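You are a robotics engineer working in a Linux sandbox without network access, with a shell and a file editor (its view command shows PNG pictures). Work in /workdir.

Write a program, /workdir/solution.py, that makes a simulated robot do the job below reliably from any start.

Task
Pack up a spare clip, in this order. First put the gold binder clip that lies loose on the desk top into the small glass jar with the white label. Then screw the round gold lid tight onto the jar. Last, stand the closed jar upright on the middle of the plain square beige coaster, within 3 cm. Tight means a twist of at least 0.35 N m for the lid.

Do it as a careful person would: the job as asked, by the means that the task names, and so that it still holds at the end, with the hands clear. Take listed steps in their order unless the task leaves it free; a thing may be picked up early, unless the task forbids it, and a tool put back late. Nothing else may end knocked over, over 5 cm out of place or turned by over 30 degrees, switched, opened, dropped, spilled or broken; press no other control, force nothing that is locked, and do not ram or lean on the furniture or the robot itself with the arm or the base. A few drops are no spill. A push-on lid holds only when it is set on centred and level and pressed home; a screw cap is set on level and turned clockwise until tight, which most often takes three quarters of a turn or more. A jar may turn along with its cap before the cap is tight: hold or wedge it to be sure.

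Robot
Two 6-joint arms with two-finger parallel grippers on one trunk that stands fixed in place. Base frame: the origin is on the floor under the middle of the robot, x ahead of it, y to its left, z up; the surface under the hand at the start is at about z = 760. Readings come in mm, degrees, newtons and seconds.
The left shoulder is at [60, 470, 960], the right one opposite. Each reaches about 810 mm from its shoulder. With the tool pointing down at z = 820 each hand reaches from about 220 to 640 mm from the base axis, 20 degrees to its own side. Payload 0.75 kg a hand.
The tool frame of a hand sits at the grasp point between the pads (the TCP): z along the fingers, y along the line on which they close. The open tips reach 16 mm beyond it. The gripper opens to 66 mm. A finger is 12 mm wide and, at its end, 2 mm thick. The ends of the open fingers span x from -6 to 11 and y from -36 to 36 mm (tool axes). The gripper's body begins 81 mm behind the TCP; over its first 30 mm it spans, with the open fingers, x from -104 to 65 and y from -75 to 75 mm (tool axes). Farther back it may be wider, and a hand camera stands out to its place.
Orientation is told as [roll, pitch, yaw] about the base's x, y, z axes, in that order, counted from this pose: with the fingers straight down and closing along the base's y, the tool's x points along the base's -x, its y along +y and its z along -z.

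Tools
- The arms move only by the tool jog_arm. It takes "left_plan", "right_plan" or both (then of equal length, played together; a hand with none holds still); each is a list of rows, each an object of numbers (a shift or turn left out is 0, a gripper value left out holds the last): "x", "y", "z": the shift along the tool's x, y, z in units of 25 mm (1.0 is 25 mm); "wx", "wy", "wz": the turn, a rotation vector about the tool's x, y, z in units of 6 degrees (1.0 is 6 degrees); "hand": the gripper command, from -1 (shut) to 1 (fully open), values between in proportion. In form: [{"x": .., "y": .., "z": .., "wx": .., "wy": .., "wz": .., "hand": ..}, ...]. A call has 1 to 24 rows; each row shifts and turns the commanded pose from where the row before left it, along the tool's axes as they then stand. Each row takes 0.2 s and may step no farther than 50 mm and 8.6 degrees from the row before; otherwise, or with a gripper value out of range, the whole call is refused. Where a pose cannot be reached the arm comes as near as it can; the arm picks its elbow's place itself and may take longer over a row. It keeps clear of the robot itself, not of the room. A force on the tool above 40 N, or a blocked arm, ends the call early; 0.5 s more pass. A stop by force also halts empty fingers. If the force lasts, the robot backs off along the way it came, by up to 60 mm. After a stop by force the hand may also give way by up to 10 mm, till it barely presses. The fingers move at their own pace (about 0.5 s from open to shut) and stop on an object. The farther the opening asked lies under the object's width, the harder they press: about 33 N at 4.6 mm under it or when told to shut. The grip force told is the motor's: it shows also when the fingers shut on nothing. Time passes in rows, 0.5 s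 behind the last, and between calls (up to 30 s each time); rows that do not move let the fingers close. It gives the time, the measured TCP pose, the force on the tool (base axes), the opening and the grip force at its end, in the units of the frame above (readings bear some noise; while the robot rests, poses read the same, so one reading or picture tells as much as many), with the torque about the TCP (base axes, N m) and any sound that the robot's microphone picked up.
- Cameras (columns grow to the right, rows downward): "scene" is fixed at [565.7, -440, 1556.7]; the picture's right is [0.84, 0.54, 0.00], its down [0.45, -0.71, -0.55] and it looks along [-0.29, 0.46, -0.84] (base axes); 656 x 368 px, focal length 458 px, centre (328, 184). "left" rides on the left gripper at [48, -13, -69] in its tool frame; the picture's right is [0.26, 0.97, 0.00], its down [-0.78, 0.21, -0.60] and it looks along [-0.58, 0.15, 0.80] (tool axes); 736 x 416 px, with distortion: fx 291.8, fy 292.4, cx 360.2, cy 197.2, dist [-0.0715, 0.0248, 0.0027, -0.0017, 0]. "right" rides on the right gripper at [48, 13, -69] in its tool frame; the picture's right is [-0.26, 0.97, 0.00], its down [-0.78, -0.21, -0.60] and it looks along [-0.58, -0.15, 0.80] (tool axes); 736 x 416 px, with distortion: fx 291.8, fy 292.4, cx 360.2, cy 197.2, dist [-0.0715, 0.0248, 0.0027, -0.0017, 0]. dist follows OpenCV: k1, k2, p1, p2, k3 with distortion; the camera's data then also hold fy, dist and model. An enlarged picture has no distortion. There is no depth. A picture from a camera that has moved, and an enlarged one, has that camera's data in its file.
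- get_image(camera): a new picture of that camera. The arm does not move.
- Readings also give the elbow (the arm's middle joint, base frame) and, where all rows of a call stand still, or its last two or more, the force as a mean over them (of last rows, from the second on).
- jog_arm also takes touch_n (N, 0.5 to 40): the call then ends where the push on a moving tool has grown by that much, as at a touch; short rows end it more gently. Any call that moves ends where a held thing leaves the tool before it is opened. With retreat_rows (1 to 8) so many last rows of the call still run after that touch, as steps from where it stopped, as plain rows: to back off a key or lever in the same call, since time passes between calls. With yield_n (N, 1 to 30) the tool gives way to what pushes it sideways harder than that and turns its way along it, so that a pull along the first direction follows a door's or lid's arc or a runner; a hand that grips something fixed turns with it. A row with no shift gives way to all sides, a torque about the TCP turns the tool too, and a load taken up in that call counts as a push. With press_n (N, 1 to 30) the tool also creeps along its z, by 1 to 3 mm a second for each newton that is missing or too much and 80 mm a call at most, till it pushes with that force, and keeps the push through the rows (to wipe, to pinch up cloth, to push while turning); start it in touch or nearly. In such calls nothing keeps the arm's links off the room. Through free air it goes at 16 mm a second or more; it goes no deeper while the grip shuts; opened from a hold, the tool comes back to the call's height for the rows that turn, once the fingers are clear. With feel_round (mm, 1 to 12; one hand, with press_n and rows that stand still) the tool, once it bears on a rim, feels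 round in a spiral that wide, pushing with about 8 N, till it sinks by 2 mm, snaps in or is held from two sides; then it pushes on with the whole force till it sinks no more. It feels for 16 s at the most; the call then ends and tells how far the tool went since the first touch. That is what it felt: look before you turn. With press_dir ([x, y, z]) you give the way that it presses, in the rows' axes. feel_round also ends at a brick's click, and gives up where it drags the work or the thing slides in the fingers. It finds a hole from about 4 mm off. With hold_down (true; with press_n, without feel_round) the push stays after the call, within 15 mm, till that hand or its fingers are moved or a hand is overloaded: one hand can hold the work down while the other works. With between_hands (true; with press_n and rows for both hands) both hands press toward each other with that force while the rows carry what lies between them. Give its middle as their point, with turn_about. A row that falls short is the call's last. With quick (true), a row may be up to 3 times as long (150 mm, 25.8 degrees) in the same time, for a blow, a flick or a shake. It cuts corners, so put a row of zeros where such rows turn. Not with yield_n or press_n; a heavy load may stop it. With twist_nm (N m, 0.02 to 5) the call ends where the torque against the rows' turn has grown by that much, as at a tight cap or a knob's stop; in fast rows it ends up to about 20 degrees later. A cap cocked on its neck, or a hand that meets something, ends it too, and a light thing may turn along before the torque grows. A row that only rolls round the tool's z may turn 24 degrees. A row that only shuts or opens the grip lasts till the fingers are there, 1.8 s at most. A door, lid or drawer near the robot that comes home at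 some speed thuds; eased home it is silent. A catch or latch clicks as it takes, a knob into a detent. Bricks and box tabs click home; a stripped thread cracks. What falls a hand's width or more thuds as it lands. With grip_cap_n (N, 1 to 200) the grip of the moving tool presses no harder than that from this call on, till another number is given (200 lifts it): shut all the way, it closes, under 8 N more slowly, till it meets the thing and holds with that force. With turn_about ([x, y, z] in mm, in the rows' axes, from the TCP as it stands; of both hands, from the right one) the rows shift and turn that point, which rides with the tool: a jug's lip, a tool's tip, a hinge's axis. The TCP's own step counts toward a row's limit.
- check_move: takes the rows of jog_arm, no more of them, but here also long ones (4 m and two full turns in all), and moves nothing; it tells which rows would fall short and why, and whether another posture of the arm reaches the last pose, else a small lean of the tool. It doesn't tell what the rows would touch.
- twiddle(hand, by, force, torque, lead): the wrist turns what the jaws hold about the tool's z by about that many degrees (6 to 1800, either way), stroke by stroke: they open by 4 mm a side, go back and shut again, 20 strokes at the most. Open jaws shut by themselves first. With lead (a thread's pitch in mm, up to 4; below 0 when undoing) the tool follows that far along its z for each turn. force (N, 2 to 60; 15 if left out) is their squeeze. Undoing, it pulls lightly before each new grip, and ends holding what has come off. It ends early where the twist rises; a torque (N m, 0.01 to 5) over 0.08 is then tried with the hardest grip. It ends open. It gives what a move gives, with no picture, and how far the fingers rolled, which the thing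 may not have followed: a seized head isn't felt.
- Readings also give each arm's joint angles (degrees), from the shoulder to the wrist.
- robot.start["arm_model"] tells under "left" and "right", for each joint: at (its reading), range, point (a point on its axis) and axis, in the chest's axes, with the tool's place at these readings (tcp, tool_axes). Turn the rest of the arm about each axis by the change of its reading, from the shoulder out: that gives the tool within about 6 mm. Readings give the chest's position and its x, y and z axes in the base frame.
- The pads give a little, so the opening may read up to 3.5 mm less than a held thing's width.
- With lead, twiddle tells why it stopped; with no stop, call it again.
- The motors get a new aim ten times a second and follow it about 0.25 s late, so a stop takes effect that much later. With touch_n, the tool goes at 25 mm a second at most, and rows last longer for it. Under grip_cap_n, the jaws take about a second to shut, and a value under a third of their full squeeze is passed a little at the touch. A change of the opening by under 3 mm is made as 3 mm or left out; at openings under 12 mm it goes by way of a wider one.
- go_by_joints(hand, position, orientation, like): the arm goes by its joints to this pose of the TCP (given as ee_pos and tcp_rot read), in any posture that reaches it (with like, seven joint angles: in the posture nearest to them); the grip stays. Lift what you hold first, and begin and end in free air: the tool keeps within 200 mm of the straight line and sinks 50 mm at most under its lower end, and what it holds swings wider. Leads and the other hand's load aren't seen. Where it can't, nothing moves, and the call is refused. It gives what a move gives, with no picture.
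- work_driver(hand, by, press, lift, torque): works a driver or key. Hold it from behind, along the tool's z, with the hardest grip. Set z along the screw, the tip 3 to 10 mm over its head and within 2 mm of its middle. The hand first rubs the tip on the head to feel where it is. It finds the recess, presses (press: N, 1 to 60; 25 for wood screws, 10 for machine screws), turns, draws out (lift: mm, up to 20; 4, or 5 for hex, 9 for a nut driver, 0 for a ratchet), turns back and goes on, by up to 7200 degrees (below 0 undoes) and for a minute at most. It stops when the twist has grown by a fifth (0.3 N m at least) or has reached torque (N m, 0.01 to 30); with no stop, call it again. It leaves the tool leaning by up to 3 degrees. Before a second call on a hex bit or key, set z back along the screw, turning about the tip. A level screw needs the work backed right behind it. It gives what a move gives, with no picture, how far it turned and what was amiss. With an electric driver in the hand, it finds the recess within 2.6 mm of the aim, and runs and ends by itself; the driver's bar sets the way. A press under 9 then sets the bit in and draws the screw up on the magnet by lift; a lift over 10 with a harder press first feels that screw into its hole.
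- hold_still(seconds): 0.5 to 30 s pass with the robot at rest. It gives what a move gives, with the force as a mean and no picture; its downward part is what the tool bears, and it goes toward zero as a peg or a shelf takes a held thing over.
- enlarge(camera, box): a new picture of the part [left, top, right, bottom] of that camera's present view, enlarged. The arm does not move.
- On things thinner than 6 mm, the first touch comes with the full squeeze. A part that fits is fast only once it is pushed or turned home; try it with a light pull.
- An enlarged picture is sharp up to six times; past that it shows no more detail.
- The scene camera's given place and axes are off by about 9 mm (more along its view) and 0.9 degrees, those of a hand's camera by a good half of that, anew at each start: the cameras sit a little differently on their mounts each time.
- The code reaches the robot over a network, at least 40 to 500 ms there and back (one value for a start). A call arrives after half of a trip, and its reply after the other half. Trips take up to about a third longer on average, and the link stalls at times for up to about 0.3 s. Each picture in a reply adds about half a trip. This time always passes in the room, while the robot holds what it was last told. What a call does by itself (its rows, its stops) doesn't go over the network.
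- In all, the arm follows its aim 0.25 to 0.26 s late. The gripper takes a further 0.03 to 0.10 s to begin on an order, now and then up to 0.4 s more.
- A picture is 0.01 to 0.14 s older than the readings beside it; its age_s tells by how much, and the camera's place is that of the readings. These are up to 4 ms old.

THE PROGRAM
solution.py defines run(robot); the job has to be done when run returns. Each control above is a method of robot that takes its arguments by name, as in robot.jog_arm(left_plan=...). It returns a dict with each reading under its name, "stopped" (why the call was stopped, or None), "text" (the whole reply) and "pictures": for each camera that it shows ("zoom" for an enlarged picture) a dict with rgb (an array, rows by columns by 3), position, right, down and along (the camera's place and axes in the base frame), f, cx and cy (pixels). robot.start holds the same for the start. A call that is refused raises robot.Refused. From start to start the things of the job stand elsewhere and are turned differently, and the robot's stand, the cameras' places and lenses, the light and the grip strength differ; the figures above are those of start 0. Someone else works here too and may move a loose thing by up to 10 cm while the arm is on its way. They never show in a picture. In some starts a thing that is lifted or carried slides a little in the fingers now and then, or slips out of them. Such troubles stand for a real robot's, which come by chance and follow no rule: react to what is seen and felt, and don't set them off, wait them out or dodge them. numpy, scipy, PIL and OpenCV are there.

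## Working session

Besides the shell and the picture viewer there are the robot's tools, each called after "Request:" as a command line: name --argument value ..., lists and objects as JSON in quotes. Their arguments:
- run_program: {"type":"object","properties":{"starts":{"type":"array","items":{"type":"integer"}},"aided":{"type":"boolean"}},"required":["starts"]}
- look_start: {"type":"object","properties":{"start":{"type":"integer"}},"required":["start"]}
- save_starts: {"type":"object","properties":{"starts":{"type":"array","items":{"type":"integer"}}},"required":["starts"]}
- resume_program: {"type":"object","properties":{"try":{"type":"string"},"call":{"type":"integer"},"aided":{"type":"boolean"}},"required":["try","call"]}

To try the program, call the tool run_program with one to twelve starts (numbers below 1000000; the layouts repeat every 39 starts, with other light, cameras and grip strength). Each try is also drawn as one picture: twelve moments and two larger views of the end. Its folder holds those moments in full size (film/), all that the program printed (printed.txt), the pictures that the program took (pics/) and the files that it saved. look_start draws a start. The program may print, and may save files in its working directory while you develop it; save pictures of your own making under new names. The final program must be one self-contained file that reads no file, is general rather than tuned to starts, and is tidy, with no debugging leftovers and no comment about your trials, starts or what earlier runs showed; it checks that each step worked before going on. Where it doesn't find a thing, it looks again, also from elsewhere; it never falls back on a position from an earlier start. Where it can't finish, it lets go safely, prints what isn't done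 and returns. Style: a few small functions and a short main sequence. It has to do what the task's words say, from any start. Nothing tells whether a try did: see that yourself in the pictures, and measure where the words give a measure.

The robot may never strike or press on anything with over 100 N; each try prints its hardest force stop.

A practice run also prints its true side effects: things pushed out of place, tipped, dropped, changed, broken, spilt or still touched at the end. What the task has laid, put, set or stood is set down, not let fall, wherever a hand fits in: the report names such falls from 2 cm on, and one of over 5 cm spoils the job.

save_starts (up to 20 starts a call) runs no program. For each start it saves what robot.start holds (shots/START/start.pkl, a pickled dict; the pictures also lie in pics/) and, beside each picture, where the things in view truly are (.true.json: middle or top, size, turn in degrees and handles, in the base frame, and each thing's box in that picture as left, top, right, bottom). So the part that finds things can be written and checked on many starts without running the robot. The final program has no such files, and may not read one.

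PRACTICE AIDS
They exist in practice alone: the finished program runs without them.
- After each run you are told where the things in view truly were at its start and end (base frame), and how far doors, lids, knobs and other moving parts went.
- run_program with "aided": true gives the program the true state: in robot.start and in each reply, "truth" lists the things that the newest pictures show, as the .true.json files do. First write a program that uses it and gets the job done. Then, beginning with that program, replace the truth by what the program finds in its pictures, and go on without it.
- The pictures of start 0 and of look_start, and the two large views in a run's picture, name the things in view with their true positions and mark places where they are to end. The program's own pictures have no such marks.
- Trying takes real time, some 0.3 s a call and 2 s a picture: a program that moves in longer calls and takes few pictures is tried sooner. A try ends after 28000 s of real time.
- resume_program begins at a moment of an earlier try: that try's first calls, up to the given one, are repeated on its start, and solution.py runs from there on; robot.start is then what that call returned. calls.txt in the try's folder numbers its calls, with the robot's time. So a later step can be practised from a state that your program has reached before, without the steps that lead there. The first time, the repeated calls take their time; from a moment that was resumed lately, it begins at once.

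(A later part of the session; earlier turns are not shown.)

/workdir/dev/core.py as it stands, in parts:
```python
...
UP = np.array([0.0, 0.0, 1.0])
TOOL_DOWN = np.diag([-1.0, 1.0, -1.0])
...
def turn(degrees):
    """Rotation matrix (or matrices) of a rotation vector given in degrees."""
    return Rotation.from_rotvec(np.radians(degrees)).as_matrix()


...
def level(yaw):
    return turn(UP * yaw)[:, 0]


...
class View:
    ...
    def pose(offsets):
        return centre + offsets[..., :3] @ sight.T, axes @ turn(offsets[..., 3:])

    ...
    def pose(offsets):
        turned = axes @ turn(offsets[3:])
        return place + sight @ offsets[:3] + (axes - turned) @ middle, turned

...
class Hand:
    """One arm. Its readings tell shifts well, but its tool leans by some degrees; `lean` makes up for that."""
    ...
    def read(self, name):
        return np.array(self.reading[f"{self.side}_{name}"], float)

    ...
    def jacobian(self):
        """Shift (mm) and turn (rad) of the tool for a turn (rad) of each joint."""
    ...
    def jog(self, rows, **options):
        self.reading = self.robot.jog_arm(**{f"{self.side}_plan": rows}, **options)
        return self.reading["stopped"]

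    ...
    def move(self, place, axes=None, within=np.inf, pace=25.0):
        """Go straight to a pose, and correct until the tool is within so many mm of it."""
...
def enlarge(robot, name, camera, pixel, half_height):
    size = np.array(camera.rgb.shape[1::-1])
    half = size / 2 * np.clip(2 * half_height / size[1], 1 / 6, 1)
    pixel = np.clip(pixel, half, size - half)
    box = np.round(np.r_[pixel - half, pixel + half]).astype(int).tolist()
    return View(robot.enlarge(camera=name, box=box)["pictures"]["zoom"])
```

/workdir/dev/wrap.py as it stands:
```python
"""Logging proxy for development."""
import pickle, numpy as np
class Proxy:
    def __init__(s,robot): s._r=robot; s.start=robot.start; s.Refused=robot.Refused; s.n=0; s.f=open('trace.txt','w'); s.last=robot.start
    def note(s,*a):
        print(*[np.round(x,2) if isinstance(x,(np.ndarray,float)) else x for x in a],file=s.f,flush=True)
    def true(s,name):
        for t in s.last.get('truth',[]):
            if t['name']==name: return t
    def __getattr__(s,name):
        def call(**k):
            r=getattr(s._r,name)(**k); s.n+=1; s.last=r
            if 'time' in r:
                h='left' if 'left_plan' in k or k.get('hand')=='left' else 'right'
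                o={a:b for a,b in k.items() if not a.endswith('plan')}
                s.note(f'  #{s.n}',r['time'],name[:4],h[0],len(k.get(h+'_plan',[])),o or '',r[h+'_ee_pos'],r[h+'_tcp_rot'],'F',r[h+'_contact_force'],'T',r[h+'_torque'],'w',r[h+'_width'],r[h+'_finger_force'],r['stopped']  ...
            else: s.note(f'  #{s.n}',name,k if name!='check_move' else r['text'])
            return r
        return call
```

```bash
cd /workdir; cat runs/009_start23/trace.txt | cut -c1-260 | sed -n 60,190p; cat dev/mont.py
```

```text
TRUE {'name': 'binder clip', 'centre': [388.0, 36.0, 858.0], 'size': [25.0, 30.0, 16.0], 'yaw': -150.0, 'tilt': 0, 'foot_top_z': [850.0, 866.0]}
{'name': 'clip jar', 'centre': [390.0, 32.0, 804.0], 'size': [56.0, 56.0, 88.0], 'yaw': -60.0, 'tilt': 0, 'foot_top_z': [760.0, 848.0]}
  #44 45.9 jog_ l 1  [389.9, 22.3, 869.3] [1.7, -2.4, -61.0] F [-5.1, 8.0, 2.4] T [-0.3, -0.13, -0.03] w 35.9 0.1 
  #45 46.9 jog_ l 2  [391.3, 20.8, 895.5] [1.9, -1.9, -60.8] F [1.2, 0.2, -7.7] T [-0.16, -0.28, 0.0] w 35.9 0.1 
  #46 47.8 jog_ l 1  [391.4, 20.5, 896.7] [1.9, -1.9, -60.8] F [6.6, -7.8, -6.0] T [0.04, -0.08, -0.01] w 66.0 0.1 
  #47 49.0 jog_ l 3  [413.0, -22.8, 899.3] [3.1, -14.3, -61.5] F [-7.1, 11.4, 1.3] T [0.34, 0.03, -0.01] w 66.0 0.1 
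  #48 enlarge {'camera': 'left', 'box': [192, 0, 604, 233]}
  #49 enlarge {'camera': 'scene', 'box': [0, 0, 656, 368]}
TRUE {'name': 'binder clip', 'centre': [388.0, 34.0, 772.0], 'size': [25.0, 30.0, 16.0], 'yaw': -62.0, 'tilt': 0, 'foot_top_z': [764.0, 780.0]}
  #50 53.2 jog_ l 17  [263.5, 357.8, 989.7] [-3.4, -3.5, -0.2] F [9.9, -5.9, 1.2] T [-0.07, -0.36, -0.02] w 66.0 0.0 
  #51 56.6 jog_ r 14  [346.7, -49.8, 931.2] [0.4, 1.3, 55.8] F [-10.8, -17.8, -3.1] T [0.22, -0.16, -0.03] w 66.0 0.0 
  #52 59.2 jog_ r 12  [341.0, -43.9, 911.4] [0.3, -48.4, 56.4] F [9.9, 13.8, -5.2] T [-0.26, 0.15, 0.12] w 66.0 0.0 
  #53 60.7 jog_ r 4  [341.9, -39.5, 848.7] [0.2, -72.0, 57.1] F [2.4, 2.5, 5.5] T [-0.19, 0.06, 0.08] w 66.0 0.0 
  #54 61.5 jog_ r 1  [342.2, -46.0, 827.1] [0.2, -70.3, 56.0] F [2.4, 2.6, 6.1] T [-0.16, 0.1, 0.08] w 66.0 0.0 
  #55 enlarge {'camera': 'right', 'box': [251, 92, 504, 234]}
side [405.01  21.39 832.02] [-1.74  0.75] 0.63440317
  #56 63.1 jog_ r 2  [375.6, -20.7, 808.9] [-5.8, -70.2, 61.8] F [-7.5, -8.2, 7.7] T [0.29, -0.14, -0.09] w 66.0 0.0 
  #57 enlarge {'camera': 'right', 'box': [227, 126, 526, 295]}
side [402.55  20.74 831.76] [ 0.49 -0.6 ] 0.51930207
  #58 64.6 jog_ r 1  [379.7, -14.4, 807.1] [-3.8, -70.5, 60.4] F [-7.9, -9.6, 7.7] T [0.2, -0.13, -0.06] w 66.0 0.0 
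  #59 66.0 jog_ r 4  [400.5, 14.0, 807.4] [-3.5, -70.5, 59.9] F [-7.7, -10.8, 7.5] T [0.27, -0.14, -0.08] w 66.0 0.1 
  #60 66.7 jog_ r 1  [399.6, 15.3, 807.4] [-3.2, -70.5, 59.7] F [-7.2, -11.2, 7.5] T [0.22, -0.19, 0.09] w 66.0 0.0 
want [398.79  15.04 807.38]
  #61 enlarge {'camera': 'right', 'box': [196, 154, 560, 360]}
side [400.43  21.86 832.53] [-1.94 -0.95] 0.44844475
  #62 68.6 jog_ r 1  [399.5, 16.0, 807.5] [-3.1, -70.5, 59.5] F [-4.1, -7.3, 8.0] T [-0.07, -0.03, 0.03] w 55.2 26.5 
  #63 enlarge {'camera': 'scene', 'box': [0, 0, 656, 368]}
TRUE {'name': 'clip jar', 'centre': [392.0, 31.0, 804.0], 'size': [56.0, 56.0, 88.0], 'yaw': -60.0, 'tilt': 0, 'foot_top_z': [760.0, 848.0]}
  #64 72.1 jog_ l 14  [362.9, 29.3, 958.2] [-1.7, -0.9, 56.6] F [-12.0, 19.1, -6.3] T [-0.19, -0.19, -0.05] w 66.0 0.1 
  #65 73.2 jog_ l 3  [371.1, 0.5, 898.9] [-1.4, -1.0, 56.7] F [-11.9, 19.9, -1.7] T [0.25, 0.19, 0.01] w 66.0 0.1 
  #66 enlarge {'camera': 'left', 'box': [200, 85, 472, 239]}
ring [391.44  23.58 830.18] [3.38 4.66] 0.52013904
  #67 74.5 jog_ l 2  [371.6, -1.7, 932.2] [-1.8, -0.9, 56.8] F [-4.8, 7.6, -6.5] T [-0.18, -0.26, -0.01] w 66.0 0.0 
  #68 enlarge {'camera': 'scene', 'box': [0, 0, 656, 368]}
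TRUE {'name': 'lid', 'centre': [470.0, 140.0, 767.0], 'size': [47.0, 47.0, 15.0], 'yaw': -90.0, 'tilt': 0, 'foot_top_z': [760.0, 775.0]}
  #69 76.6 jog_ l 7  [469.7, 141.0, 914.2] [-2.0, -0.8, 30.4] F [17.8, -14.5, 1.1] T [0.29, 0.16, 0.0] w 66.0 0.2 
  #70 78.0 jog_ l 4  [473.2, 136.0, 834.8] [-2.6, -1.5, 29.7] F [2.3, -1.6, 4.0] T [0.12, 0.32, 0.01] w 66.0 0.2 
  #71 78.8 jog_ l 1  [469.6, 140.1, 826.6] [-2.2, -1.6, 29.8] F [16.9, -13.8, -3.5] T [0.15, 0.32, 0.05] w 66.0 0.0 
  #72 79.6 jog_ l 1  [469.8, 140.2, 831.5] [-2.5, -1.8, 29.8] F [12.6, -9.8, -6.0] T [-0.31, -0.2, 0.02] w 66.0 0.0 
  #73 enlarge {'camera': 'left', 'box': [168, 0, 537, 208]}
lid [468.22 133.32 762.29] 0.97
  #74 81.2 jog_ l 2  [467.9, 133.9, 805.1] [-2.5, -1.5, 30.3] F [-6.4, 6.1, 3.2] T [0.15, 0.28, -0.01] w 66.0 0.1 
  #75 enlarge {'camera': 'left', 'box': [164, 25, 536, 235]}
lid [467.82 132.52 761.66] 0.97
  #76 82.8 jog_ l 2  [468.2, 133.1, 787.4] [-2.4, -1.5, 30.0] F [-10.7, 8.6, 3.7] T [0.12, 0.35, 0.08] w 66.0 0.1 
  #77 83.5 jog_ l 1  [472.1, 130.5, 789.1] [-2.8, -1.8, 29.9] F [-14.5, 12.0, 3.2] T [-0.26, -0.17, 0.05] w 66.0 0.1 
  #78 84.3 jog_ l 1  [469.6, 133.8, 785.5] [-2.1, -1.8, 29.8] F [15.2, -13.1, -5.2] T [0.13, 0.31, 0.06] w 66.0 0.0 
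  #79 85.1 jog_ l 1  [468.1, 133.8, 786.0] [-2.3, -1.5, 30.0] F [13.3, -12.5, -7.1] T [0.23, 0.08, -0.08] w 66.0 0.1 
  #80 85.9 jog_ l 1  [469.9, 132.5, 790.5] [-2.4, -1.5, 30.0] F [-3.5, 1.9, -5.9] T [-0.13, -0.32, -0.04] w 66.0 0.0 
  #81 86.7 jog_ l 1  [469.7, 134.2, 787.0] [-2.6, -1.6, 30.2] F [15.2, -12.8, -4.6] T [0.29, 0.14, -0.01] w 66.0 0.0 
  #82 87.7 jog_ l 2  [471.5, 132.7, 783.3] [-2.9, -1.6, 30.1] F [-14.6, 12.2, 2.6] T [-0.29, -0.17, 0.04] w 66.0 0.0 
want [469.55 133.52 781.66]
  #83 88.7 jog_ l 1  [471.8, 132.8, 783.0] [-2.9, -1.7, 30.0] F [-11.0, 8.9, 2.3] T [-0.17, -0.02, 0.05] w 46.2 25.9 
rel [ 3.62  1.93 21.32] 46.2
  #84 90.5 jog_ l 6  [474.6, 131.0, 904.0] [-2.4, -1.6, 30.2] F [0.0, 0.4, -7.3] T [-0.23, -0.2, 0.01] w 46.2 25.7 
  #85 enlarge {'camera': 'left', 'box': [168, 41, 548, 256]}
rel [ 3.45  0.56 20.83] [-0.1  -3.74] 0.9
  #86 enlarge {'camera': 'scene', 'box': [0, 0, 656, 368]}
TRUE {'name': 'lid', 'centre': [473.0, 136.0, 890.0], 'size': [47.0, 47.0, 15.0], 'yaw': -90.0, 'tilt': 0, 'foot_top_z': [882.0, 897.0]}
  #87 94.1 jog_ l 12  [395.5, 33.5, 904.8] [-2.2, 5.3, 101.4] F [-11.3, 16.4, 0.3] T [0.35, 0.11, 0.01] w 46.2 25.7 
  #88 94.9 jog_ l 1  [394.7, 31.0, 901.2] [-1.9, 6.1, 102.0] F [3.0, -2.0, 5.7] T [0.28, 0.11, -0.04] w 46.2 26.2 
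  #89 95.6 jog_ l 1  [393.5, 32.0, 898.8] [-1.6, 5.6, 101.8] F [1.9, -1.0, 3.0] T [-0.13, -0.11, 0.02] w 46.2 26.0 
  #90 enlarge {'camera': 'left', 'box': [224, 25, 497, 179]}
ring [391.93  23.22 832.57] 0.35966158
  #91 97.0 jog_ l 2  [393.8, 29.6, 874.1] [-1.6, 5.4, 101.6] F [2.1, -2.3, 5.4] T [0.17, 0.31, 0.06] w 46.2 25.9 
  #92 97.8 jog_ l 1  [393.4, 30.4, 871.0] [-2.0, 5.6, 101.6] F [13.9, -18.5, 1.5] T [0.28, 0.24, -0.04] w 46.2 26.0 
  #93 98.6 jog_ l 1  [392.3, 30.1, 871.4] [-1.7, 5.7, 101.8] F [-1.6, 2.7, -6.7] T [-0.17, -0.29, -0.07] w 46.2 25.9 
  #94 enlarge {'camera': 'left', 'box': [191, 31, 524, 220]}
ring [391.83  23.04 833.96] 0.23871708
  #95 99.7 jog_ l 1  [392.5, 29.4, 873.7] [-1.7, 5.7, 101.8] F [-6.7, 8.0, 1.1] T [0.21, 0.13, -0.02] w 46.2 25.8 
  #96 100.5 jog_ l 1  [392.7, 28.9, 870.9] [-1.9, 5.5, 101.6] F [-11.8, 16.9, -0.5] T [-0.08, 0.11, 0.04] w 46.2 26.0 
  #97 enlarge {'camera': 'scene', 'box': [0, 0, 656, 368]}
TRUE {'name': 'lid', 'centre': [395.0, 34.0, 856.0], 'size': [47.0, 47.0, 15.0], 'yaw': -19.0, 'tilt': 4, 'foot_top_z': [847.0, 865.0]}
{'name': 'clip jar', 'centre': [392.0, 33.0, 804.0], 'size': [56.0, 56.0, 88.0], 'yaw': -60.0, 'tilt': 0, 'foot_top_z': [760.0, 848.0]}
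  #98 enlarge {'camera': 'right', 'box': [210, 195, 562, 394]}
  #99 102.9 jog_ l 8 {'press_n': 4} [393.8, 26.9, 870.2] [-2.1, 5.8, 101.4] F [-5.8, 8.1, 9.2] T [0.16, 0.39, -0.01] w 46.2 26.2 
foot [ 2.34 -1.07 15.71]
  #100 enlarge {'camera': 'scene', 'box': [0, 0, 656, 368]}
TRUE {'name': 'lid', 'centre': [396.0, 33.0, 855.0], 'size': [47.0, 47.0, 15.0], 'yaw': -19.0, 'tilt': 1, 'foot_top_z': [847.0, 863.0]}
  #101 enlarge {'camera': 'right', 'box': [210, 195, 562, 394]}
  #102 107.1 jog_ l 15 {'press_n': 4, 'twist_nm': 0.5} [383.8, 15.5, 871.8] [-7.1, -1.3, 11.7] F [3.2, -11.4, 13.3] T [0.57, 0.56, 0.19] w 46.2 26.1 
foot [-11.48  -9.65  17.11]
  #103 enlarge {'camera': 'scene', 'box': [0, 0, 656, 368]}
TRUE {'name': 'lid', 'centre': [384.0, 22.0, 857.0], 'size': [47.0, 47.0, 15.0], 'yaw': -109.0, 'tilt': 5, 'foot_top_z': [847.0, 867.0]}
{'name': 'clip jar', 'centre': [393.0, 33.0, 804.0], 'size': [56.0, 56.0, 88.0], 'yaw': -60.0, 'tilt': 0, 'foot_top_z': [760.0, 848.0]}
  #104 108.2 jog_ l 1  [392.6, 24.3, 867.3] [-6.3, -2.0, 11.5] F [1.2, -2.5, 5.4] T [0.2, 0.29, 0.01] w 58.2 0.0 
  #105 109.8 jog_ l 5  [392.1, 25.6, 864.1] [-1.9, 5.7, 100.6] F [-7.9, 9.9, 0.3] T [-0.23, -0.02, 0.07] w 58.2 0.0 
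  #106 111.0 jog_ l 1  [393.1, 26.1, 864.0] [-2.0, 5.8, 101.5] F [-8.3, 9.4, 0.4] T [-0.19, -0.32, -0.02] w 0.0 20.2 
  #107 115.1 jog_ l 15 {'press_n': 4, 'twist_nm': 0.5} [394.4, 22.2, 837.9] [-6.1, -1.9, 12.2] F [-6.3, 7.4, 9.7] T [0.29, 0.28, 0.2] w 0.0 20.5 
foot [ -0.73  -2.57 -16.85]
  #108 enlarge {'camera': 'scene', 'box': [0, 0, 656, 368]}
TRUE None
None
  #109 120.8 jog_ l 1  [394.9, 21.8, 837.9] [-6.1, -2.1, 11.7] F [-2.0, 1.7, 12.1] T [0.21, 0.2, 0.01] w 0.0 0.0 
  #110 123.0 jog_ l 5  [391.9, 18.4, 842.1] [-2.4, 6.3, 98.7] F [-7.4, 6.3, 13.2] T [-0.07, 0.11, -0.53] w 3.7 0.1 
  #111 124.0 jog_ l 1  [391.9, 18.7, 838.9] [-2.1, 6.2, 100.7] F [-6.1, 6.5, 7.4] T [0.26, 0.12, -0.02] w 0.0 20.1 
  #112 127.0 jog_ l 15 {'press_n': 4, 'twist_nm': 0.5} [393.4, 18.2, 838.7] [-6.5, 2.9, 52.8] F [4.5, -6.5, 1.5] T [0.23, 0.28, -0.01] w 0.0 20.0 stopped in row 11 (left hand): the torque grew by the amount asked; the commanded pose is now the measured one sto
foot [ -0.65  -9.05 -15.84]
  #113 enlarge {'camera': 'scene', 'box': [0, 0, 656, 368]}
TRUE None
None
  #114 enlarge {'camera': 'right', 'box': [210, 195, 562, 394]}
  #115 132.8 jog_ l 1  [393.2, 18.0, 838.9] [-6.5, 2.8, 52.7] F [2.6, -2.9, 1.1] T [0.18, 0.14, 0.03] w 0.0 0.1 
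  #116 134.5 jog_ l 5  [398.4, 17.7, 951.1] [-6.7, 2.6, 52.6] F [-0.2, 0.0, -5.6] T [-0.13, -0.27, -0.01] w 66.0 0.0 
  #117 135.5 jog_ r 1  [406.3, 17.2, 815.7] [-3.3, -71.6, 58.6] F [3.6, 0.9, 2.0] T [0.04, -0.06, 0.06] w 65.5 0.1 
  #118 enlarge {'camera': 'scene', 'box': [0, 0, 656, 368]}
TRUE None
import sys, cv2, numpy as np
# usage: mont.py out cols width gamma files...
out,cols,W,g=sys.argv[1],int(sys.argv[2]),int(sys.argv[3]),float(sys.argv[4]); ims=[]
for f in sys.argv[5:]:
    im=cv2.imread(f); h=int(round(im.shape[0]*W/im.shape[1]))
    im=cv2.resize(im,(W,h),interpolation=cv2.INTER_AREA if W<im.shape[1] else cv2.INTER_CUBIC)
    im=(255*(im/255.)**g).astype(np.uint8)
    p=f.split('/'); lab=(p[-3][-12:]+'/' if len(p)>2 else '')+p[-1][:-4]
    cv2.putText(im,lab,(3,14),0,0.45,(0,255,255),1); ims.append(im)
H=max(i.shape[0] for i in ims); ims=[np.pad(i,((0,H-i.shape[0]),(0,0),(0,0))) for i in ims]
while len(ims)%cols: ims.append(np.zeros_like(ims[0]))
cv2.imwrite(out,np.vstack([np.hstack(ims[i:i+cols]) for i in range(0,len(ims),cols)]))
```

```bash
cd /workdir; P=runs/009_start23/pics; python dev/mont.py view/a.png 3 600 1 $P/072_zoom.png $P/074_zoom.png $P/078_zoom.png $P/080_zoom.png $P/086_zoom.png $P/088_zoom.png $P/100_zoom.png $P/106_zoom.png $P/110_zoom.png $P/115_zoom.png $P/118_zoom.png $P/134_zoom.png; ls view
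```

```text
a.png
b.png
scenes0.png
scenes18.png
scenes27.png
scenes36.png
scenes9.png
```

View /workdir/view/a.png

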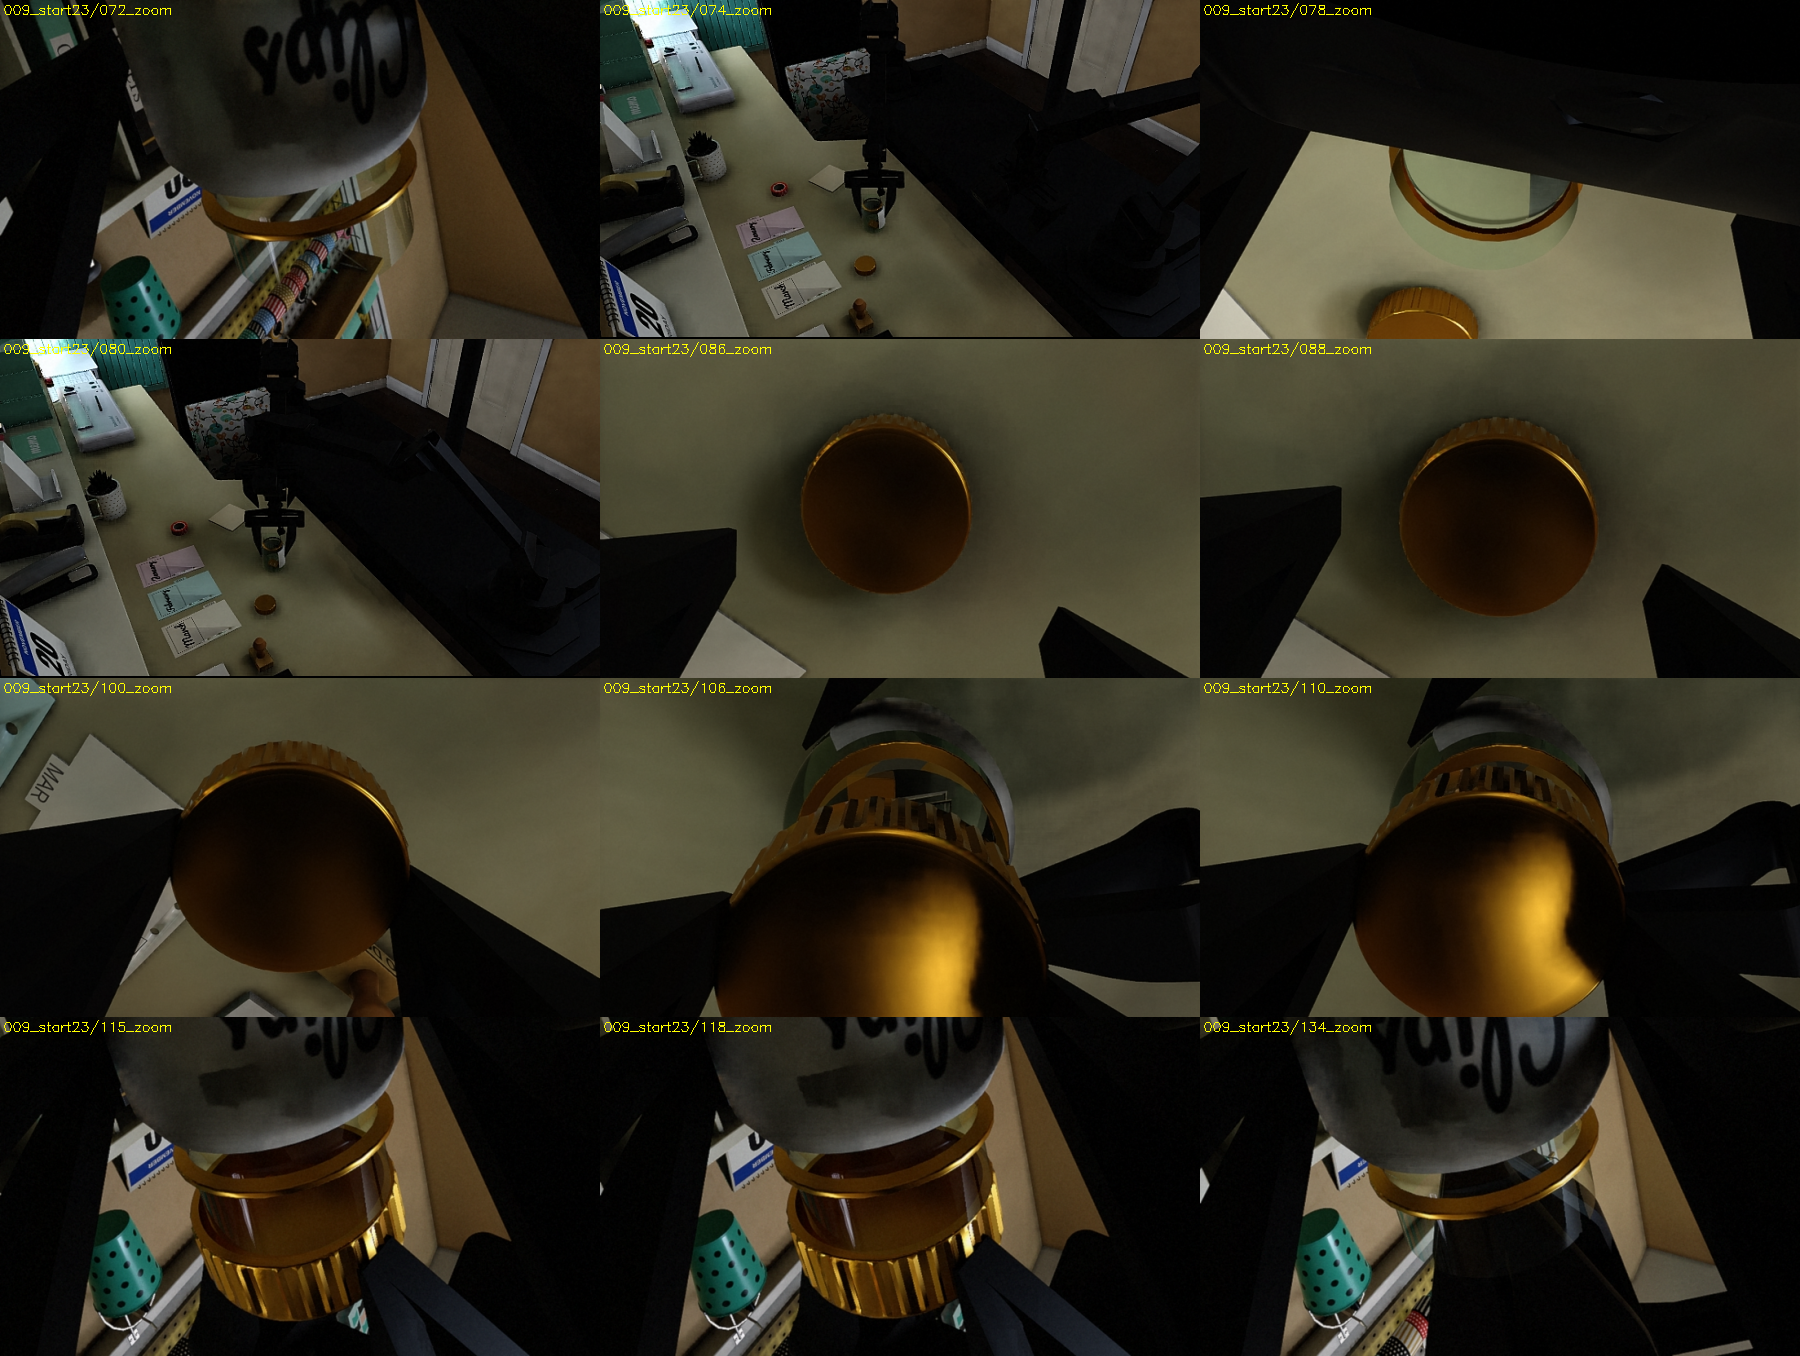

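```bash
cd /workdir; cat runs/009_start23/calls.txt | sed -n 55,125p | cut -c1-110; cat runs/009_start23/printed.txt | tail -30
```

```text
55 61.6 s enlarge
56 63.1 s jog_arm
57 63.2 s enlarge
58 64.6 s jog_arm
59 66.0 s jog_arm
60 66.7 s jog_arm
61 66.8 s enlarge
62 68.6 s jog_arm
63 68.6 s enlarge
64 72.1 s jog_arm
65 73.2 s jog_arm
66 73.3 s enlarge
67 74.5 s jog_arm
68 74.6 s enlarge
69 76.6 s jog_arm
70 78.0 s jog_arm
71 78.8 s jog_arm
72 79.6 s jog_arm
73 79.6 s enlarge
74 81.2 s jog_arm
75 81.3 s enlarge
76 82.8 s jog_arm
77 83.5 s jog_arm
78 84.3 s jog_arm
79 85.1 s jog_arm
80 85.9 s jog_arm
81 86.7 s jog_arm
82 87.7 s jog_arm
83 88.7 s jog_arm
84 90.5 s jog_arm
85 90.5 s enlarge
86 91.0 s enlarge
87 94.1 s jog_arm
88 94.9 s jog_arm
89 95.6 s jog_arm
90 95.7 s enlarge
91 97.0 s jog_arm
92 97.8 s jog_arm
93 98.6 s jog_arm
94 98.6 s enlarge
95 99.7 s jog_arm
96 100.5 s jog_arm
97 100.6 s enlarge
98 100.7 s enlarge
99 102.9 s jog_arm
100 103.0 s enlarge
101 103.1 s enlarge
102 107.1 s jog_arm
103 107.2 s enlarge
104 108.2 s jog_arm
105 109.8 s jog_arm
106 111.0 s jog_arm
107 115.1 s jog_arm
108 115.2 s enlarge
109 120.8 s jog_arm
110 123.0 s jog_arm
111 124.0 s jog_arm
112 127.0 s jog_arm
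113 127.1 s enlarge
114 127.2 s enlarge
115 132.8 s jog_arm
116 134.5 s jog_arm
117 135.5 s jog_arm
118 135.6 s enlarge
```

```bash
cd /workdir; cp solution.py dev/exp9.py; cat > solution.py <<'EOF'
import sys; sys.path.insert(0,'/workdir/dev')
import numpy as np
from wrap import Proxy
np.set_printoptions(suppress=True,linewidth=200)
def run(robot):
    robot=Proxy(robot); note=robot.note
    def T():
        robot.enlarge(camera='right',box=[210,195,562,394]); note('TRUE',robot.true('lid'),robot.true('clip jar'))
    T()
    robot.jog_arm(left_plan=[{}]*8,press_n=5,feel_round=6); T()
    robot.jog_arm(left_plan=[{'wz':1}]*10,press_n=5,twist_nm=0.4); T()
    for k in range(3):
        r=robot.twiddle(hand='left',by=180,force=25,torque=0.6,lead=3); T()
EOF
```

```text
(no output)
```

Request:
resume_program --try "009_start23" --call 96 --aided true

```text
start 23: the program ran to its end; ended at 171 s after 11 calls; force stops 0; side effects: bead jar is still touched; picture: runs/010_start23/film.png
truly, at the start (base frame, mm): binder clip middle [335.0, 112.0, 768.0], turned -149.0 degrees; bead jar top [390.0, 32.0, 764.0], turned -60.0 degrees; clip jar middle [390.0, 32.0, 804.0], turned -60.0 degrees; chipboard blank middle [408.0, -199.0, 762.0], turned 25.0 degrees; washi tape roll middle [550.0, -220.0, 767.0], turned -90.0 degrees; lid middle [470.0, 140.0, 767.0], turned -90.0 degrees; chipboard divider middle [615.0, -104.0, 761.0], turned -92.0 degrees; rubber stamp middle [540.0, 260.0, 792.0], turned -90.0 degrees; chipboard divider middle [615.0, 6.0, 761.0], turned -90.0 degrees; ink pad lid middle [540.0, 360.0, 776.0], turned -90.0 degrees; ink pad middle [540.0, 360.0, 768.0], turned -90.0 degrees; chipboard divider middle [615.0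, 116.0, 761.0], turned -88.0 degrees; artificial succulent middle [695.0, -403.0, 827.0], turned -90.0 degrees
truly, at the end (base frame, mm): binder clip middle [391.0, 35.0, 773.0], turned -60.0 degrees; bead jar top [390.0, 35.0, 765.0], turned -58.0 degrees; clip jar middle [392.0, 33.0, 805.0], turned -58.0 degrees; chipboard blank middle [408.0, -199.0, 762.0], turned 25.0 degrees; lid middle [393.0, 31.0, 846.0], turned 145.0 degrees; chipboard divider middle [615.0, 6.0, 761.0], turned -90.0 degrees; chipboard divider middle [615.0, 116.0, 761.0], turned -88.0 degrees; chipboard divider middle [615.0, -104.0, 761.0], turned -92.0 degrees; rubber stamp middle [540.0, 260.0, 792.0], turned -90.0 degrees; washi tape roll middle [550.0, -220.0, 767.0], turned -90.0 degrees; ink pad lid middle [540.0, 360.0, 776.0], turned -90.0 degrees; ink pad middle [540.0, 360.0, 768.0], turned -90.0 degrees; day planner pad middle [665.0, 300.0, 764.0], turned -90.0 degrees
truly, parts that move: hutch drawer slides from 0 (shut) to 164 (open) mm: 0 at the start, 0 to 0 on the way, 0 at the end
```

```bash
cd /workdir; cat runs/010_start23/trace.txt | cut -c1-700; ls runs/010_start23/pics; P=runs/010_start23/pics; python dev/mont.py view/a.png 3 600 0.8 $(ls $P/*zoom.png | tail -6)
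```

```text
  #1 enlarge {'camera': 'right', 'box': [210, 195, 562, 394]}
TRUE {'name': 'lid', 'centre': [395.0, 34.0, 856.0], 'size': [47.0, 47.0, 15.0], 'yaw': -19.0, 'tilt': 4, 'foot_top_z': [847.0, 865.0]} {'name': 'clip jar', 'centre': [392.0, 33.0, 804.0], 'size': [56.0, 56.0, 88.0], 'yaw': -60.0, 'tilt': 0, 'foot_top_z': [760.0, 848.0]}
  #2 108.6 jog_ l 8 {'press_n': 5, 'feel_round': 6} [387.2, 30.4, 862.2] [-2.5, 6.5, 101.2] F [-2.2, 3.5, 0.4] T [-0.11, 0.01, 0.01] w 46.2 25.8 stopped in row 8 (left hand): it sank and bears again, or is held from two sides; the commanded pose is now the measured one the left tool went since the first touch: [-6.0, 2.6, -8.1] stopped in row 8 (left hand): it sank and bears again, or is held from two sides; the commanded pose is now the measured one
  #3 enlarge {'camera': 'right', 'box': [210, 195, 562, 394]}
TRUE {'name': 'lid', 'centre': [390.0, 35.0, 847.0], 'size': [47.0, 47.0, 15.0], 'yaw': -19.0, 'tilt': 1, 'foot_top_z': [839.0, 855.0]} {'name': 'clip jar', 'centre': [389.0, 35.0, 804.0], 'size': [56.0, 56.0, 88.0], 'yaw': -59.0, 'tilt': 1, 'foot_top_z': [760.0, 849.0]}
  #4 111.3 jog_ l 10 {'press_n': 5, 'twist_nm': 0.4} [388.7, 28.9, 860.7] [-7.3, 1.4, 42.2] F [-5.7, 10.3, 9.8] T [0.9, 0.94, 0.13] w 46.5 26.5 
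  #5 enlarge {'camera': 'right', 'box': [210, 195, 562, 394]}
TRUE {'name': 'lid', 'centre': [390.0, 35.0, 847.0], 'size': [47.0, 47.0, 15.0], 'yaw': -78.0, 'tilt': 1, 'foot_top_z': [838.0, 855.0]} {'name': 'clip jar', 'centre': [390.0, 35.0, 804.0], 'size': [56.0, 56.0, 88.0], 'yaw': -59.0, 'tilt': 1, 'foot_top_z': [760.0, 849.0]}
  #6 139.3 twid l 0 {'hand': 'left', 'by': 180, 'force': 25, 'torque': 0.6, 'lead': 3} [391.1, 25.8, 868.1] [-2.5, -6.2, -31.2] F [1.9, -1.2, -0.7] T [-0.31, -0.11, 0.0] w 66.0 0.0 the force on the tool changed by as much as was asked; the commanded pose is now the measured one stopped: the force on the tool changed by as much as was asked; the commanded pose is now the measured one fingers rolled: 56.0 strokes: 1
  #7 enlarge {'camera': 'right', 'box': [210, 195, 562, 394]}
TRUE {'name': 'lid', 'centre': [392.0, 35.0, 846.0], 'size': [47.0, 47.0, 15.0], 'yaw': -136.0, 'tilt': 2, 'foot_top_z': [838.0, 855.0]} {'name': 'clip jar', 'centre': [391.0, 35.0, 805.0], 'size': [56.0, 56.0, 88.0], 'yaw': -60.0, 'tilt': 2, 'foot_top_z': [760.0, 850.0]}
  #8 168.5 twid l 0 {'hand': 'left', 'by': 180, 'force': 25, 'torque': 0.6, 'lead': 3} [386.7, 31.4, 878.7] [3.7, 3.4, -179.6] F [-0.5, 1.7, -2.0] T [-0.36, -0.15, 0.05] w 65.8 0.0 the force on the tool changed by as much as was asked; the commanded pose is now the measured one stopped: the force on the tool changed by as much as was asked; the commanded pose is now the measured one fingers rolled: 100.0 strokes: 2
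  #9 enlarge {'camera': 'right', 'box': [210, 195, 562, 394]}
TRUE {'name': 'lid', 'centre': [393.0, 31.0, 846.0], 'size': [47.0, 47.0, 15.0], 'yaw': 145.0, 'tilt': 4, 'foot_top_z': [836.0, 856.0]} {'name': 'clip jar', 'centre': [392.0, 33.0, 805.0], 'size': [56.0, 56.0, 88.0], 'yaw': -58.0, 'tilt': 4, 'foot_top_z': [759.0, 851.0]}
  #10 171.0 twid l 0 {'hand': 'left', 'by': 180, 'force': 25, 'torque': 0.6, 'lead': 3} [386.6, 31.2, 879.9] [3.7, 3.4, -179.6] F [0.4, 0.7, 0.1] T [-0.14, 0.02, 0.03] w 0.0 20.5 the jaws are shut, and hold nothing fingers rolled: 0.0 strokes: 0 stopped: the jaws are shut, and hold nothing
  #11 enlarge {'camera': 'right', 'box': [210, 195, 562, 394]}
TRUE {'name': 'lid', 'centre': [393.0, 31.0, 846.0], 'size': [47.0, 47.0, 15.0], 'yaw': 145.0, 'tilt': 4, 'foot_top_z': [836.0, 856.0]} {'name': 'clip jar', 'centre': [392.0, 33.0, 805.0], 'size': [56.0, 56.0, 88.0], 'yaw': -58.0, 'tilt': 4, 'foot_top_z': [759.0, 851.0]}
115_zoom.json
115_zoom.png
118_zoom.json
118_zoom.png
120_zoom.json
120_zoom.png
123_zoom.json
123_zoom.png
126_zoom.json
126_zoom.png
128_zoom.json
128_zoom.png
```

View /workdir/view/a.png

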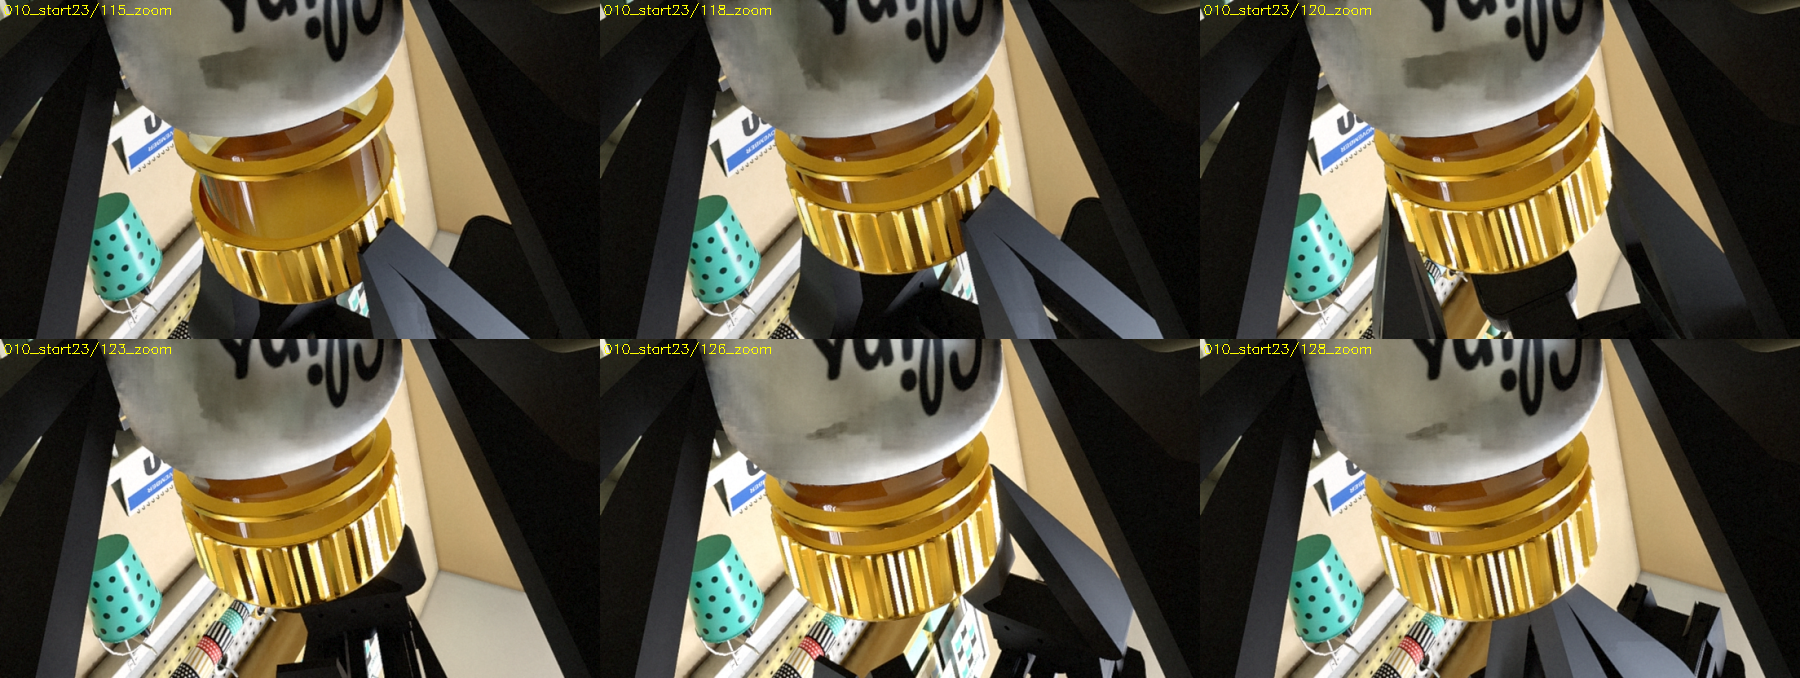

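```bash
cd /workdir; tail -12 runs/010_start23/calls.txt; cat > solution.py <<'EOF'
import sys; sys.path.insert(0,'/workdir/dev')
import numpy as np
from wrap import Proxy
np.set_printoptions(suppress=True,linewidth=200)
def run(robot):
    robot=Proxy(robot); note=robot.note
    def T():
        robot.enlarge(camera='right',box=[210,195,562,394]); a,b=robot.true('lid'),robot.true('clip jar'); note('TRUE',*[(t['centre'],t['yaw'],t['tilt']) for t in (a,b) if t])
    T()
    for k in range(9):
        r=robot.jog_arm(left_plan=[{'wz':1}]*15,twist_nm=0.7); T()
        if r['stopped']: break
        robot.jog_arm(left_plan=[{'hand':0.8}]); robot.jog_arm(left_plan=[{'wz':-3}]*5); robot.jog_arm(left_plan=[{'hand':-1}])
    for k in range(3):
        r=robot.jog_arm(left_plan=[{'wz':.5}]*4); T()
EOF
```

```text
96 100.5 s jog_arm
97 100.6 s enlarge
98 108.6 s jog_arm
99 108.7 s enlarge
100 111.3 s jog_arm
101 111.4 s enlarge
102 139.3 s twiddle
103 139.3 s enlarge
104 168.5 s twiddle
105 168.5 s enlarge
106 171.0 s twiddle
107 171.0 s enlarge
```

Request:
resume_program --try "010_start23" --call 98 --aided true

```text
start 23: the program ran to its end; ended at 139 s after 24 calls; force stops 0; side effects: bead jar is still touched; bead jar/cap is still touched; picture: runs/011_start23/film.png
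truly, at the start (base frame, mm): binder clip middle [335.0, 112.0, 768.0], turned -149.0 degrees; bead jar top [390.0, 32.0, 764.0], turned -60.0 degrees; clip jar middle [390.0, 32.0, 804.0], turned -60.0 degrees; chipboard blank middle [408.0, -199.0, 762.0], turned 25.0 degrees; washi tape roll middle [550.0, -220.0, 767.0], turned -90.0 degrees; lid middle [470.0, 140.0, 767.0], turned -90.0 degrees; chipboard divider middle [615.0, -104.0, 761.0], turned -92.0 degrees; rubber stamp middle [540.0, 260.0, 792.0], turned -90.0 degrees; chipboard divider middle [615.0, 6.0, 761.0], turned -90.0 degrees; ink pad lid middle [540.0, 360.0, 776.0], turned -90.0 degrees; ink pad middle [540.0, 360.0, 768.0], turned -90.0 degrees; chipboard divider middle [615.0, 116.0, 761.0], turned -88.0 degrees; artificial succulent middle [695.0, -403.0, 827.0], turned -90.0 degrees
truly, at the end (base frame, mm): binder clip middle [383.0, 32.0, 773.0], turned -96.0 degrees; bead jar top [384.0, 28.0, 765.0], turned -94.0 degrees; clip jar middle [383.0, 29.0, 805.0], turned -94.0 degrees; chipboard blank middle [408.0, -199.0, 762.0], turned 25.0 degrees; lid middle [382.0, 30.0, 845.0], turned 36.0 degrees; chipboard divider middle [615.0, 6.0, 761.0], turned -90.0 degrees; chipboard divider middle [615.0, 116.0, 761.0], turned -88.0 degrees; chipboard divider middle [615.0, -104.0, 761.0], turned -92.0 degrees; rubber stamp middle [540.0, 260.0, 792.0], turned -90.0 degrees; washi tape roll middle [550.0, -220.0, 767.0], turned -90.0 degrees; ink pad lid middle [540.0, 360.0, 776.0], turned -90.0 degrees; ink pad middle [540.0, 360.0, 768.0], turned -90.0 degrees; day planner pad middle [665.0, 300.0, 764.0], turned -90.0 degrees
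```

```bash
cd /workdir; cat runs/011_start23/trace.txt | grep -v enlarge | cut -c1-250
```

```text
TRUE ([390.0, 35.0, 847.0], -19.0, 1) ([389.0, 35.0, 804.0], -59.0, 1)
  #2 112.3 jog_ l 15 {'twist_nm': 0.7} [387.5, 31.2, 861.9] [-6.4, -2.4, 12.1] F [-5.1, 7.3, -2.0] T [-0.09, 0.1, 0.12] w 46.2 26.7 
TRUE ([388.0, 38.0, 847.0], -109.0, 2) ([388.0, 36.0, 805.0], -58.0, 2)
  #4 113.4 jog_ l 1  [387.5, 31.1, 861.9] [-6.3, -2.4, 11.8] F [-2.1, 2.3, -0.8] T [0.03, 0.1, 0.1] w 59.1 0.2 
  #5 115.0 jog_ l 5  [388.1, 30.1, 862.2] [-2.6, 6.6, 100.8] F [5.8, -7.2, 1.3] T [0.32, 0.16, -0.07] w 59.1 0.0 
  #6 116.5 jog_ l 1  [386.7, 30.2, 862.0] [-2.4, 6.5, 101.2] F [1.1, -1.9, 0.0] T [0.14, 0.24, 0.04] w 46.0 26.1 
  #7 120.1 jog_ l 15 {'twist_nm': 0.7} [386.2, 30.9, 861.3] [-6.3, -2.2, 12.1] F [-1.2, 1.4, 0.9] T [0.24, 0.37, 0.09] w 46.0 25.9 
TRUE ([388.0, 38.0, 846.0], 161.0, 3) ([389.0, 36.0, 805.0], -58.0, 3)
  #9 121.2 jog_ l 1  [386.4, 30.8, 861.9] [-6.3, -2.3, 11.5] F [-9.3, 11.9, -2.3] T [-0.3, -0.14, 0.09] w 59.1 0.1 
  #10 122.8 jog_ l 5  [387.2, 30.2, 861.5] [-2.5, 6.4, 100.9] F [0.8, -1.6, -1.1] T [-0.25, -0.05, 0.04] w 59.1 0.1 
  #11 124.3 jog_ l 1  [387.1, 30.1, 861.5] [-2.6, 6.4, 101.2] F [3.9, -4.4, 1.7] T [0.09, 0.25, 0.01] w 46.2 26.4 
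  #12 128.3 jog_ l 15 {'twist_nm': 0.7} [386.7, 31.4, 860.9] [-6.5, -1.8, 14.5] F [-1.1, 0.9, -0.1] T [0.31, 0.24, 0.72] w 46.2 25.3 
TRUE ([389.0, 38.0, 845.0], 75.0, 3) ([389.0, 36.0, 805.0], -59.0, 3)
  #14 129.4 jog_ l 1  [386.7, 31.3, 860.9] [-6.3, -2.4, 11.8] F [0.4, 0.3, -1.3] T [0.07, 0.21, 0.06] w 59.1 0.1 
  #15 131.0 jog_ l 5  [386.9, 30.4, 861.0] [-2.5, 6.4, 100.4] F [-7.6, 8.6, -2.3] T [-0.21, -0.27, 0.01] w 59.1 0.1 
  #16 132.5 jog_ l 1  [386.9, 30.4, 861.1] [-2.5, 6.4, 101.0] F [-2.4, 4.2, 0.1] T [-0.24, 0.0, -0.01] w 45.8 25.8 
  #17 133.9 jog_ l 15 {'twist_nm': 0.7} [386.5, 29.7, 861.4] [-3.4, 6.1, 90.2] F [-1.8, 2.6, 1.0] T [-0.11, 0.14, -0.28] w 45.8 26.1 stopped in row 3 (left hand): the torque grew by the amount asked; the commanded pose is now the measured one stopped
TRUE ([389.0, 36.0, 845.0], 69.0, 1) ([389.0, 35.0, 805.0], -62.0, 1)
  #19 135.5 jog_ l 4  [384.4, 26.9, 861.3] [-4.1, 6.1, 81.3] F [0.8, -3.5, -0.1] T [-0.24, 0.17, 0.49] w 46.0 25.7 
TRUE ([386.0, 33.0, 845.0], 60.0, 0) ([387.0, 32.0, 805.0], -70.0, 0)
  #21 137.0 jog_ l 4  [384.3, 27.2, 861.1] [-5.1, 5.2, 70.6] F [3.2, -8.3, 1.5] T [0.39, 0.33, 0.83] w 46.0 25.9 
TRUE ([386.0, 33.0, 845.0], 50.0, 1) ([387.0, 33.0, 805.0], -80.0, 1)
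  #23 138.5 jog_ l 4  [380.5, 24.4, 861.3] [-6.0, 4.2, 57.3] F [-5.8, 1.2, -0.1] T [-0.11, 0.36, 0.58] w 46.0 26.3 
TRUE ([382.0, 30.0, 845.0], 36.0, 2) ([383.0, 29.0, 805.0], -94.0, 2)
```

```bash
cd /workdir
cat > solution.py <<'EOF'
import sys; sys.path.insert(0,'/workdir/dev')
from core import *
import pickle
def run(robot):
    rng=np.random.default_rng(1); log=[]
    L,R=Hand(robot,'left'),Hand(robot,'right')
    R.move(np.array([260,-360,980.]),TOOL_DOWN)
    def series(H,tag):
        for k in range(40):
            s=rng.normal(size=3)*[1,3,8,14][k%4]; s*=-1 if k>1 and s@(H.pose()[0]-p0)>0 and rng.random()<.7 else 1
            s=np.clip(s,-25,25); w=rng.normal(size=3)*[0,.5,0,1][k%4]
            if k==0: p0=H.pose()[0]
            a=dict(q=H.read('joint angles'),p=H.pose()[0],R=H.pose()[1],F=H.read('contact_force'),T=H.read('torque'),J=H.jacobian())
            row=dict(zip(('x','y','z','wx','wy','wz'),np.r_[s@H.pose()[1]/25,w@H.pose()[1]/6].tolist()))
            H.jog([row])
            log.append((tag,a,s,w,dict(q=H.read('joint angles'),p=H.pose()[0],R=H.pose()[1],F=H.read('contact_force'),T=H.read('torque'),J=H.jacobian())))
    L.move(np.array([380,40,930.]),TOOL_DOWN); series(L,'Lfar')
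    L.move(np.array([330,200,900.]),TOOL_DOWN); series(L,'Lnear')
    L.move(np.array([260,360,980.]),TOOL_DOWN)
    az=56; u=level(az); ax=turn(np.cross(u,UP)*70)@turn(UP*az)@TOOL_DOWN
    R.move(np.array([340,-50,960.]),turn(UP*az)@TOOL_DOWN);R.move(np.array([370,0,940.]),ax);R.move(np.array([370,0,930.]),ax); series(R,'Rside')
    pickle.dump((log,robot.start['arm_model']),open('log.pkl','wb'))
EOF
```

```text
(no output)
```

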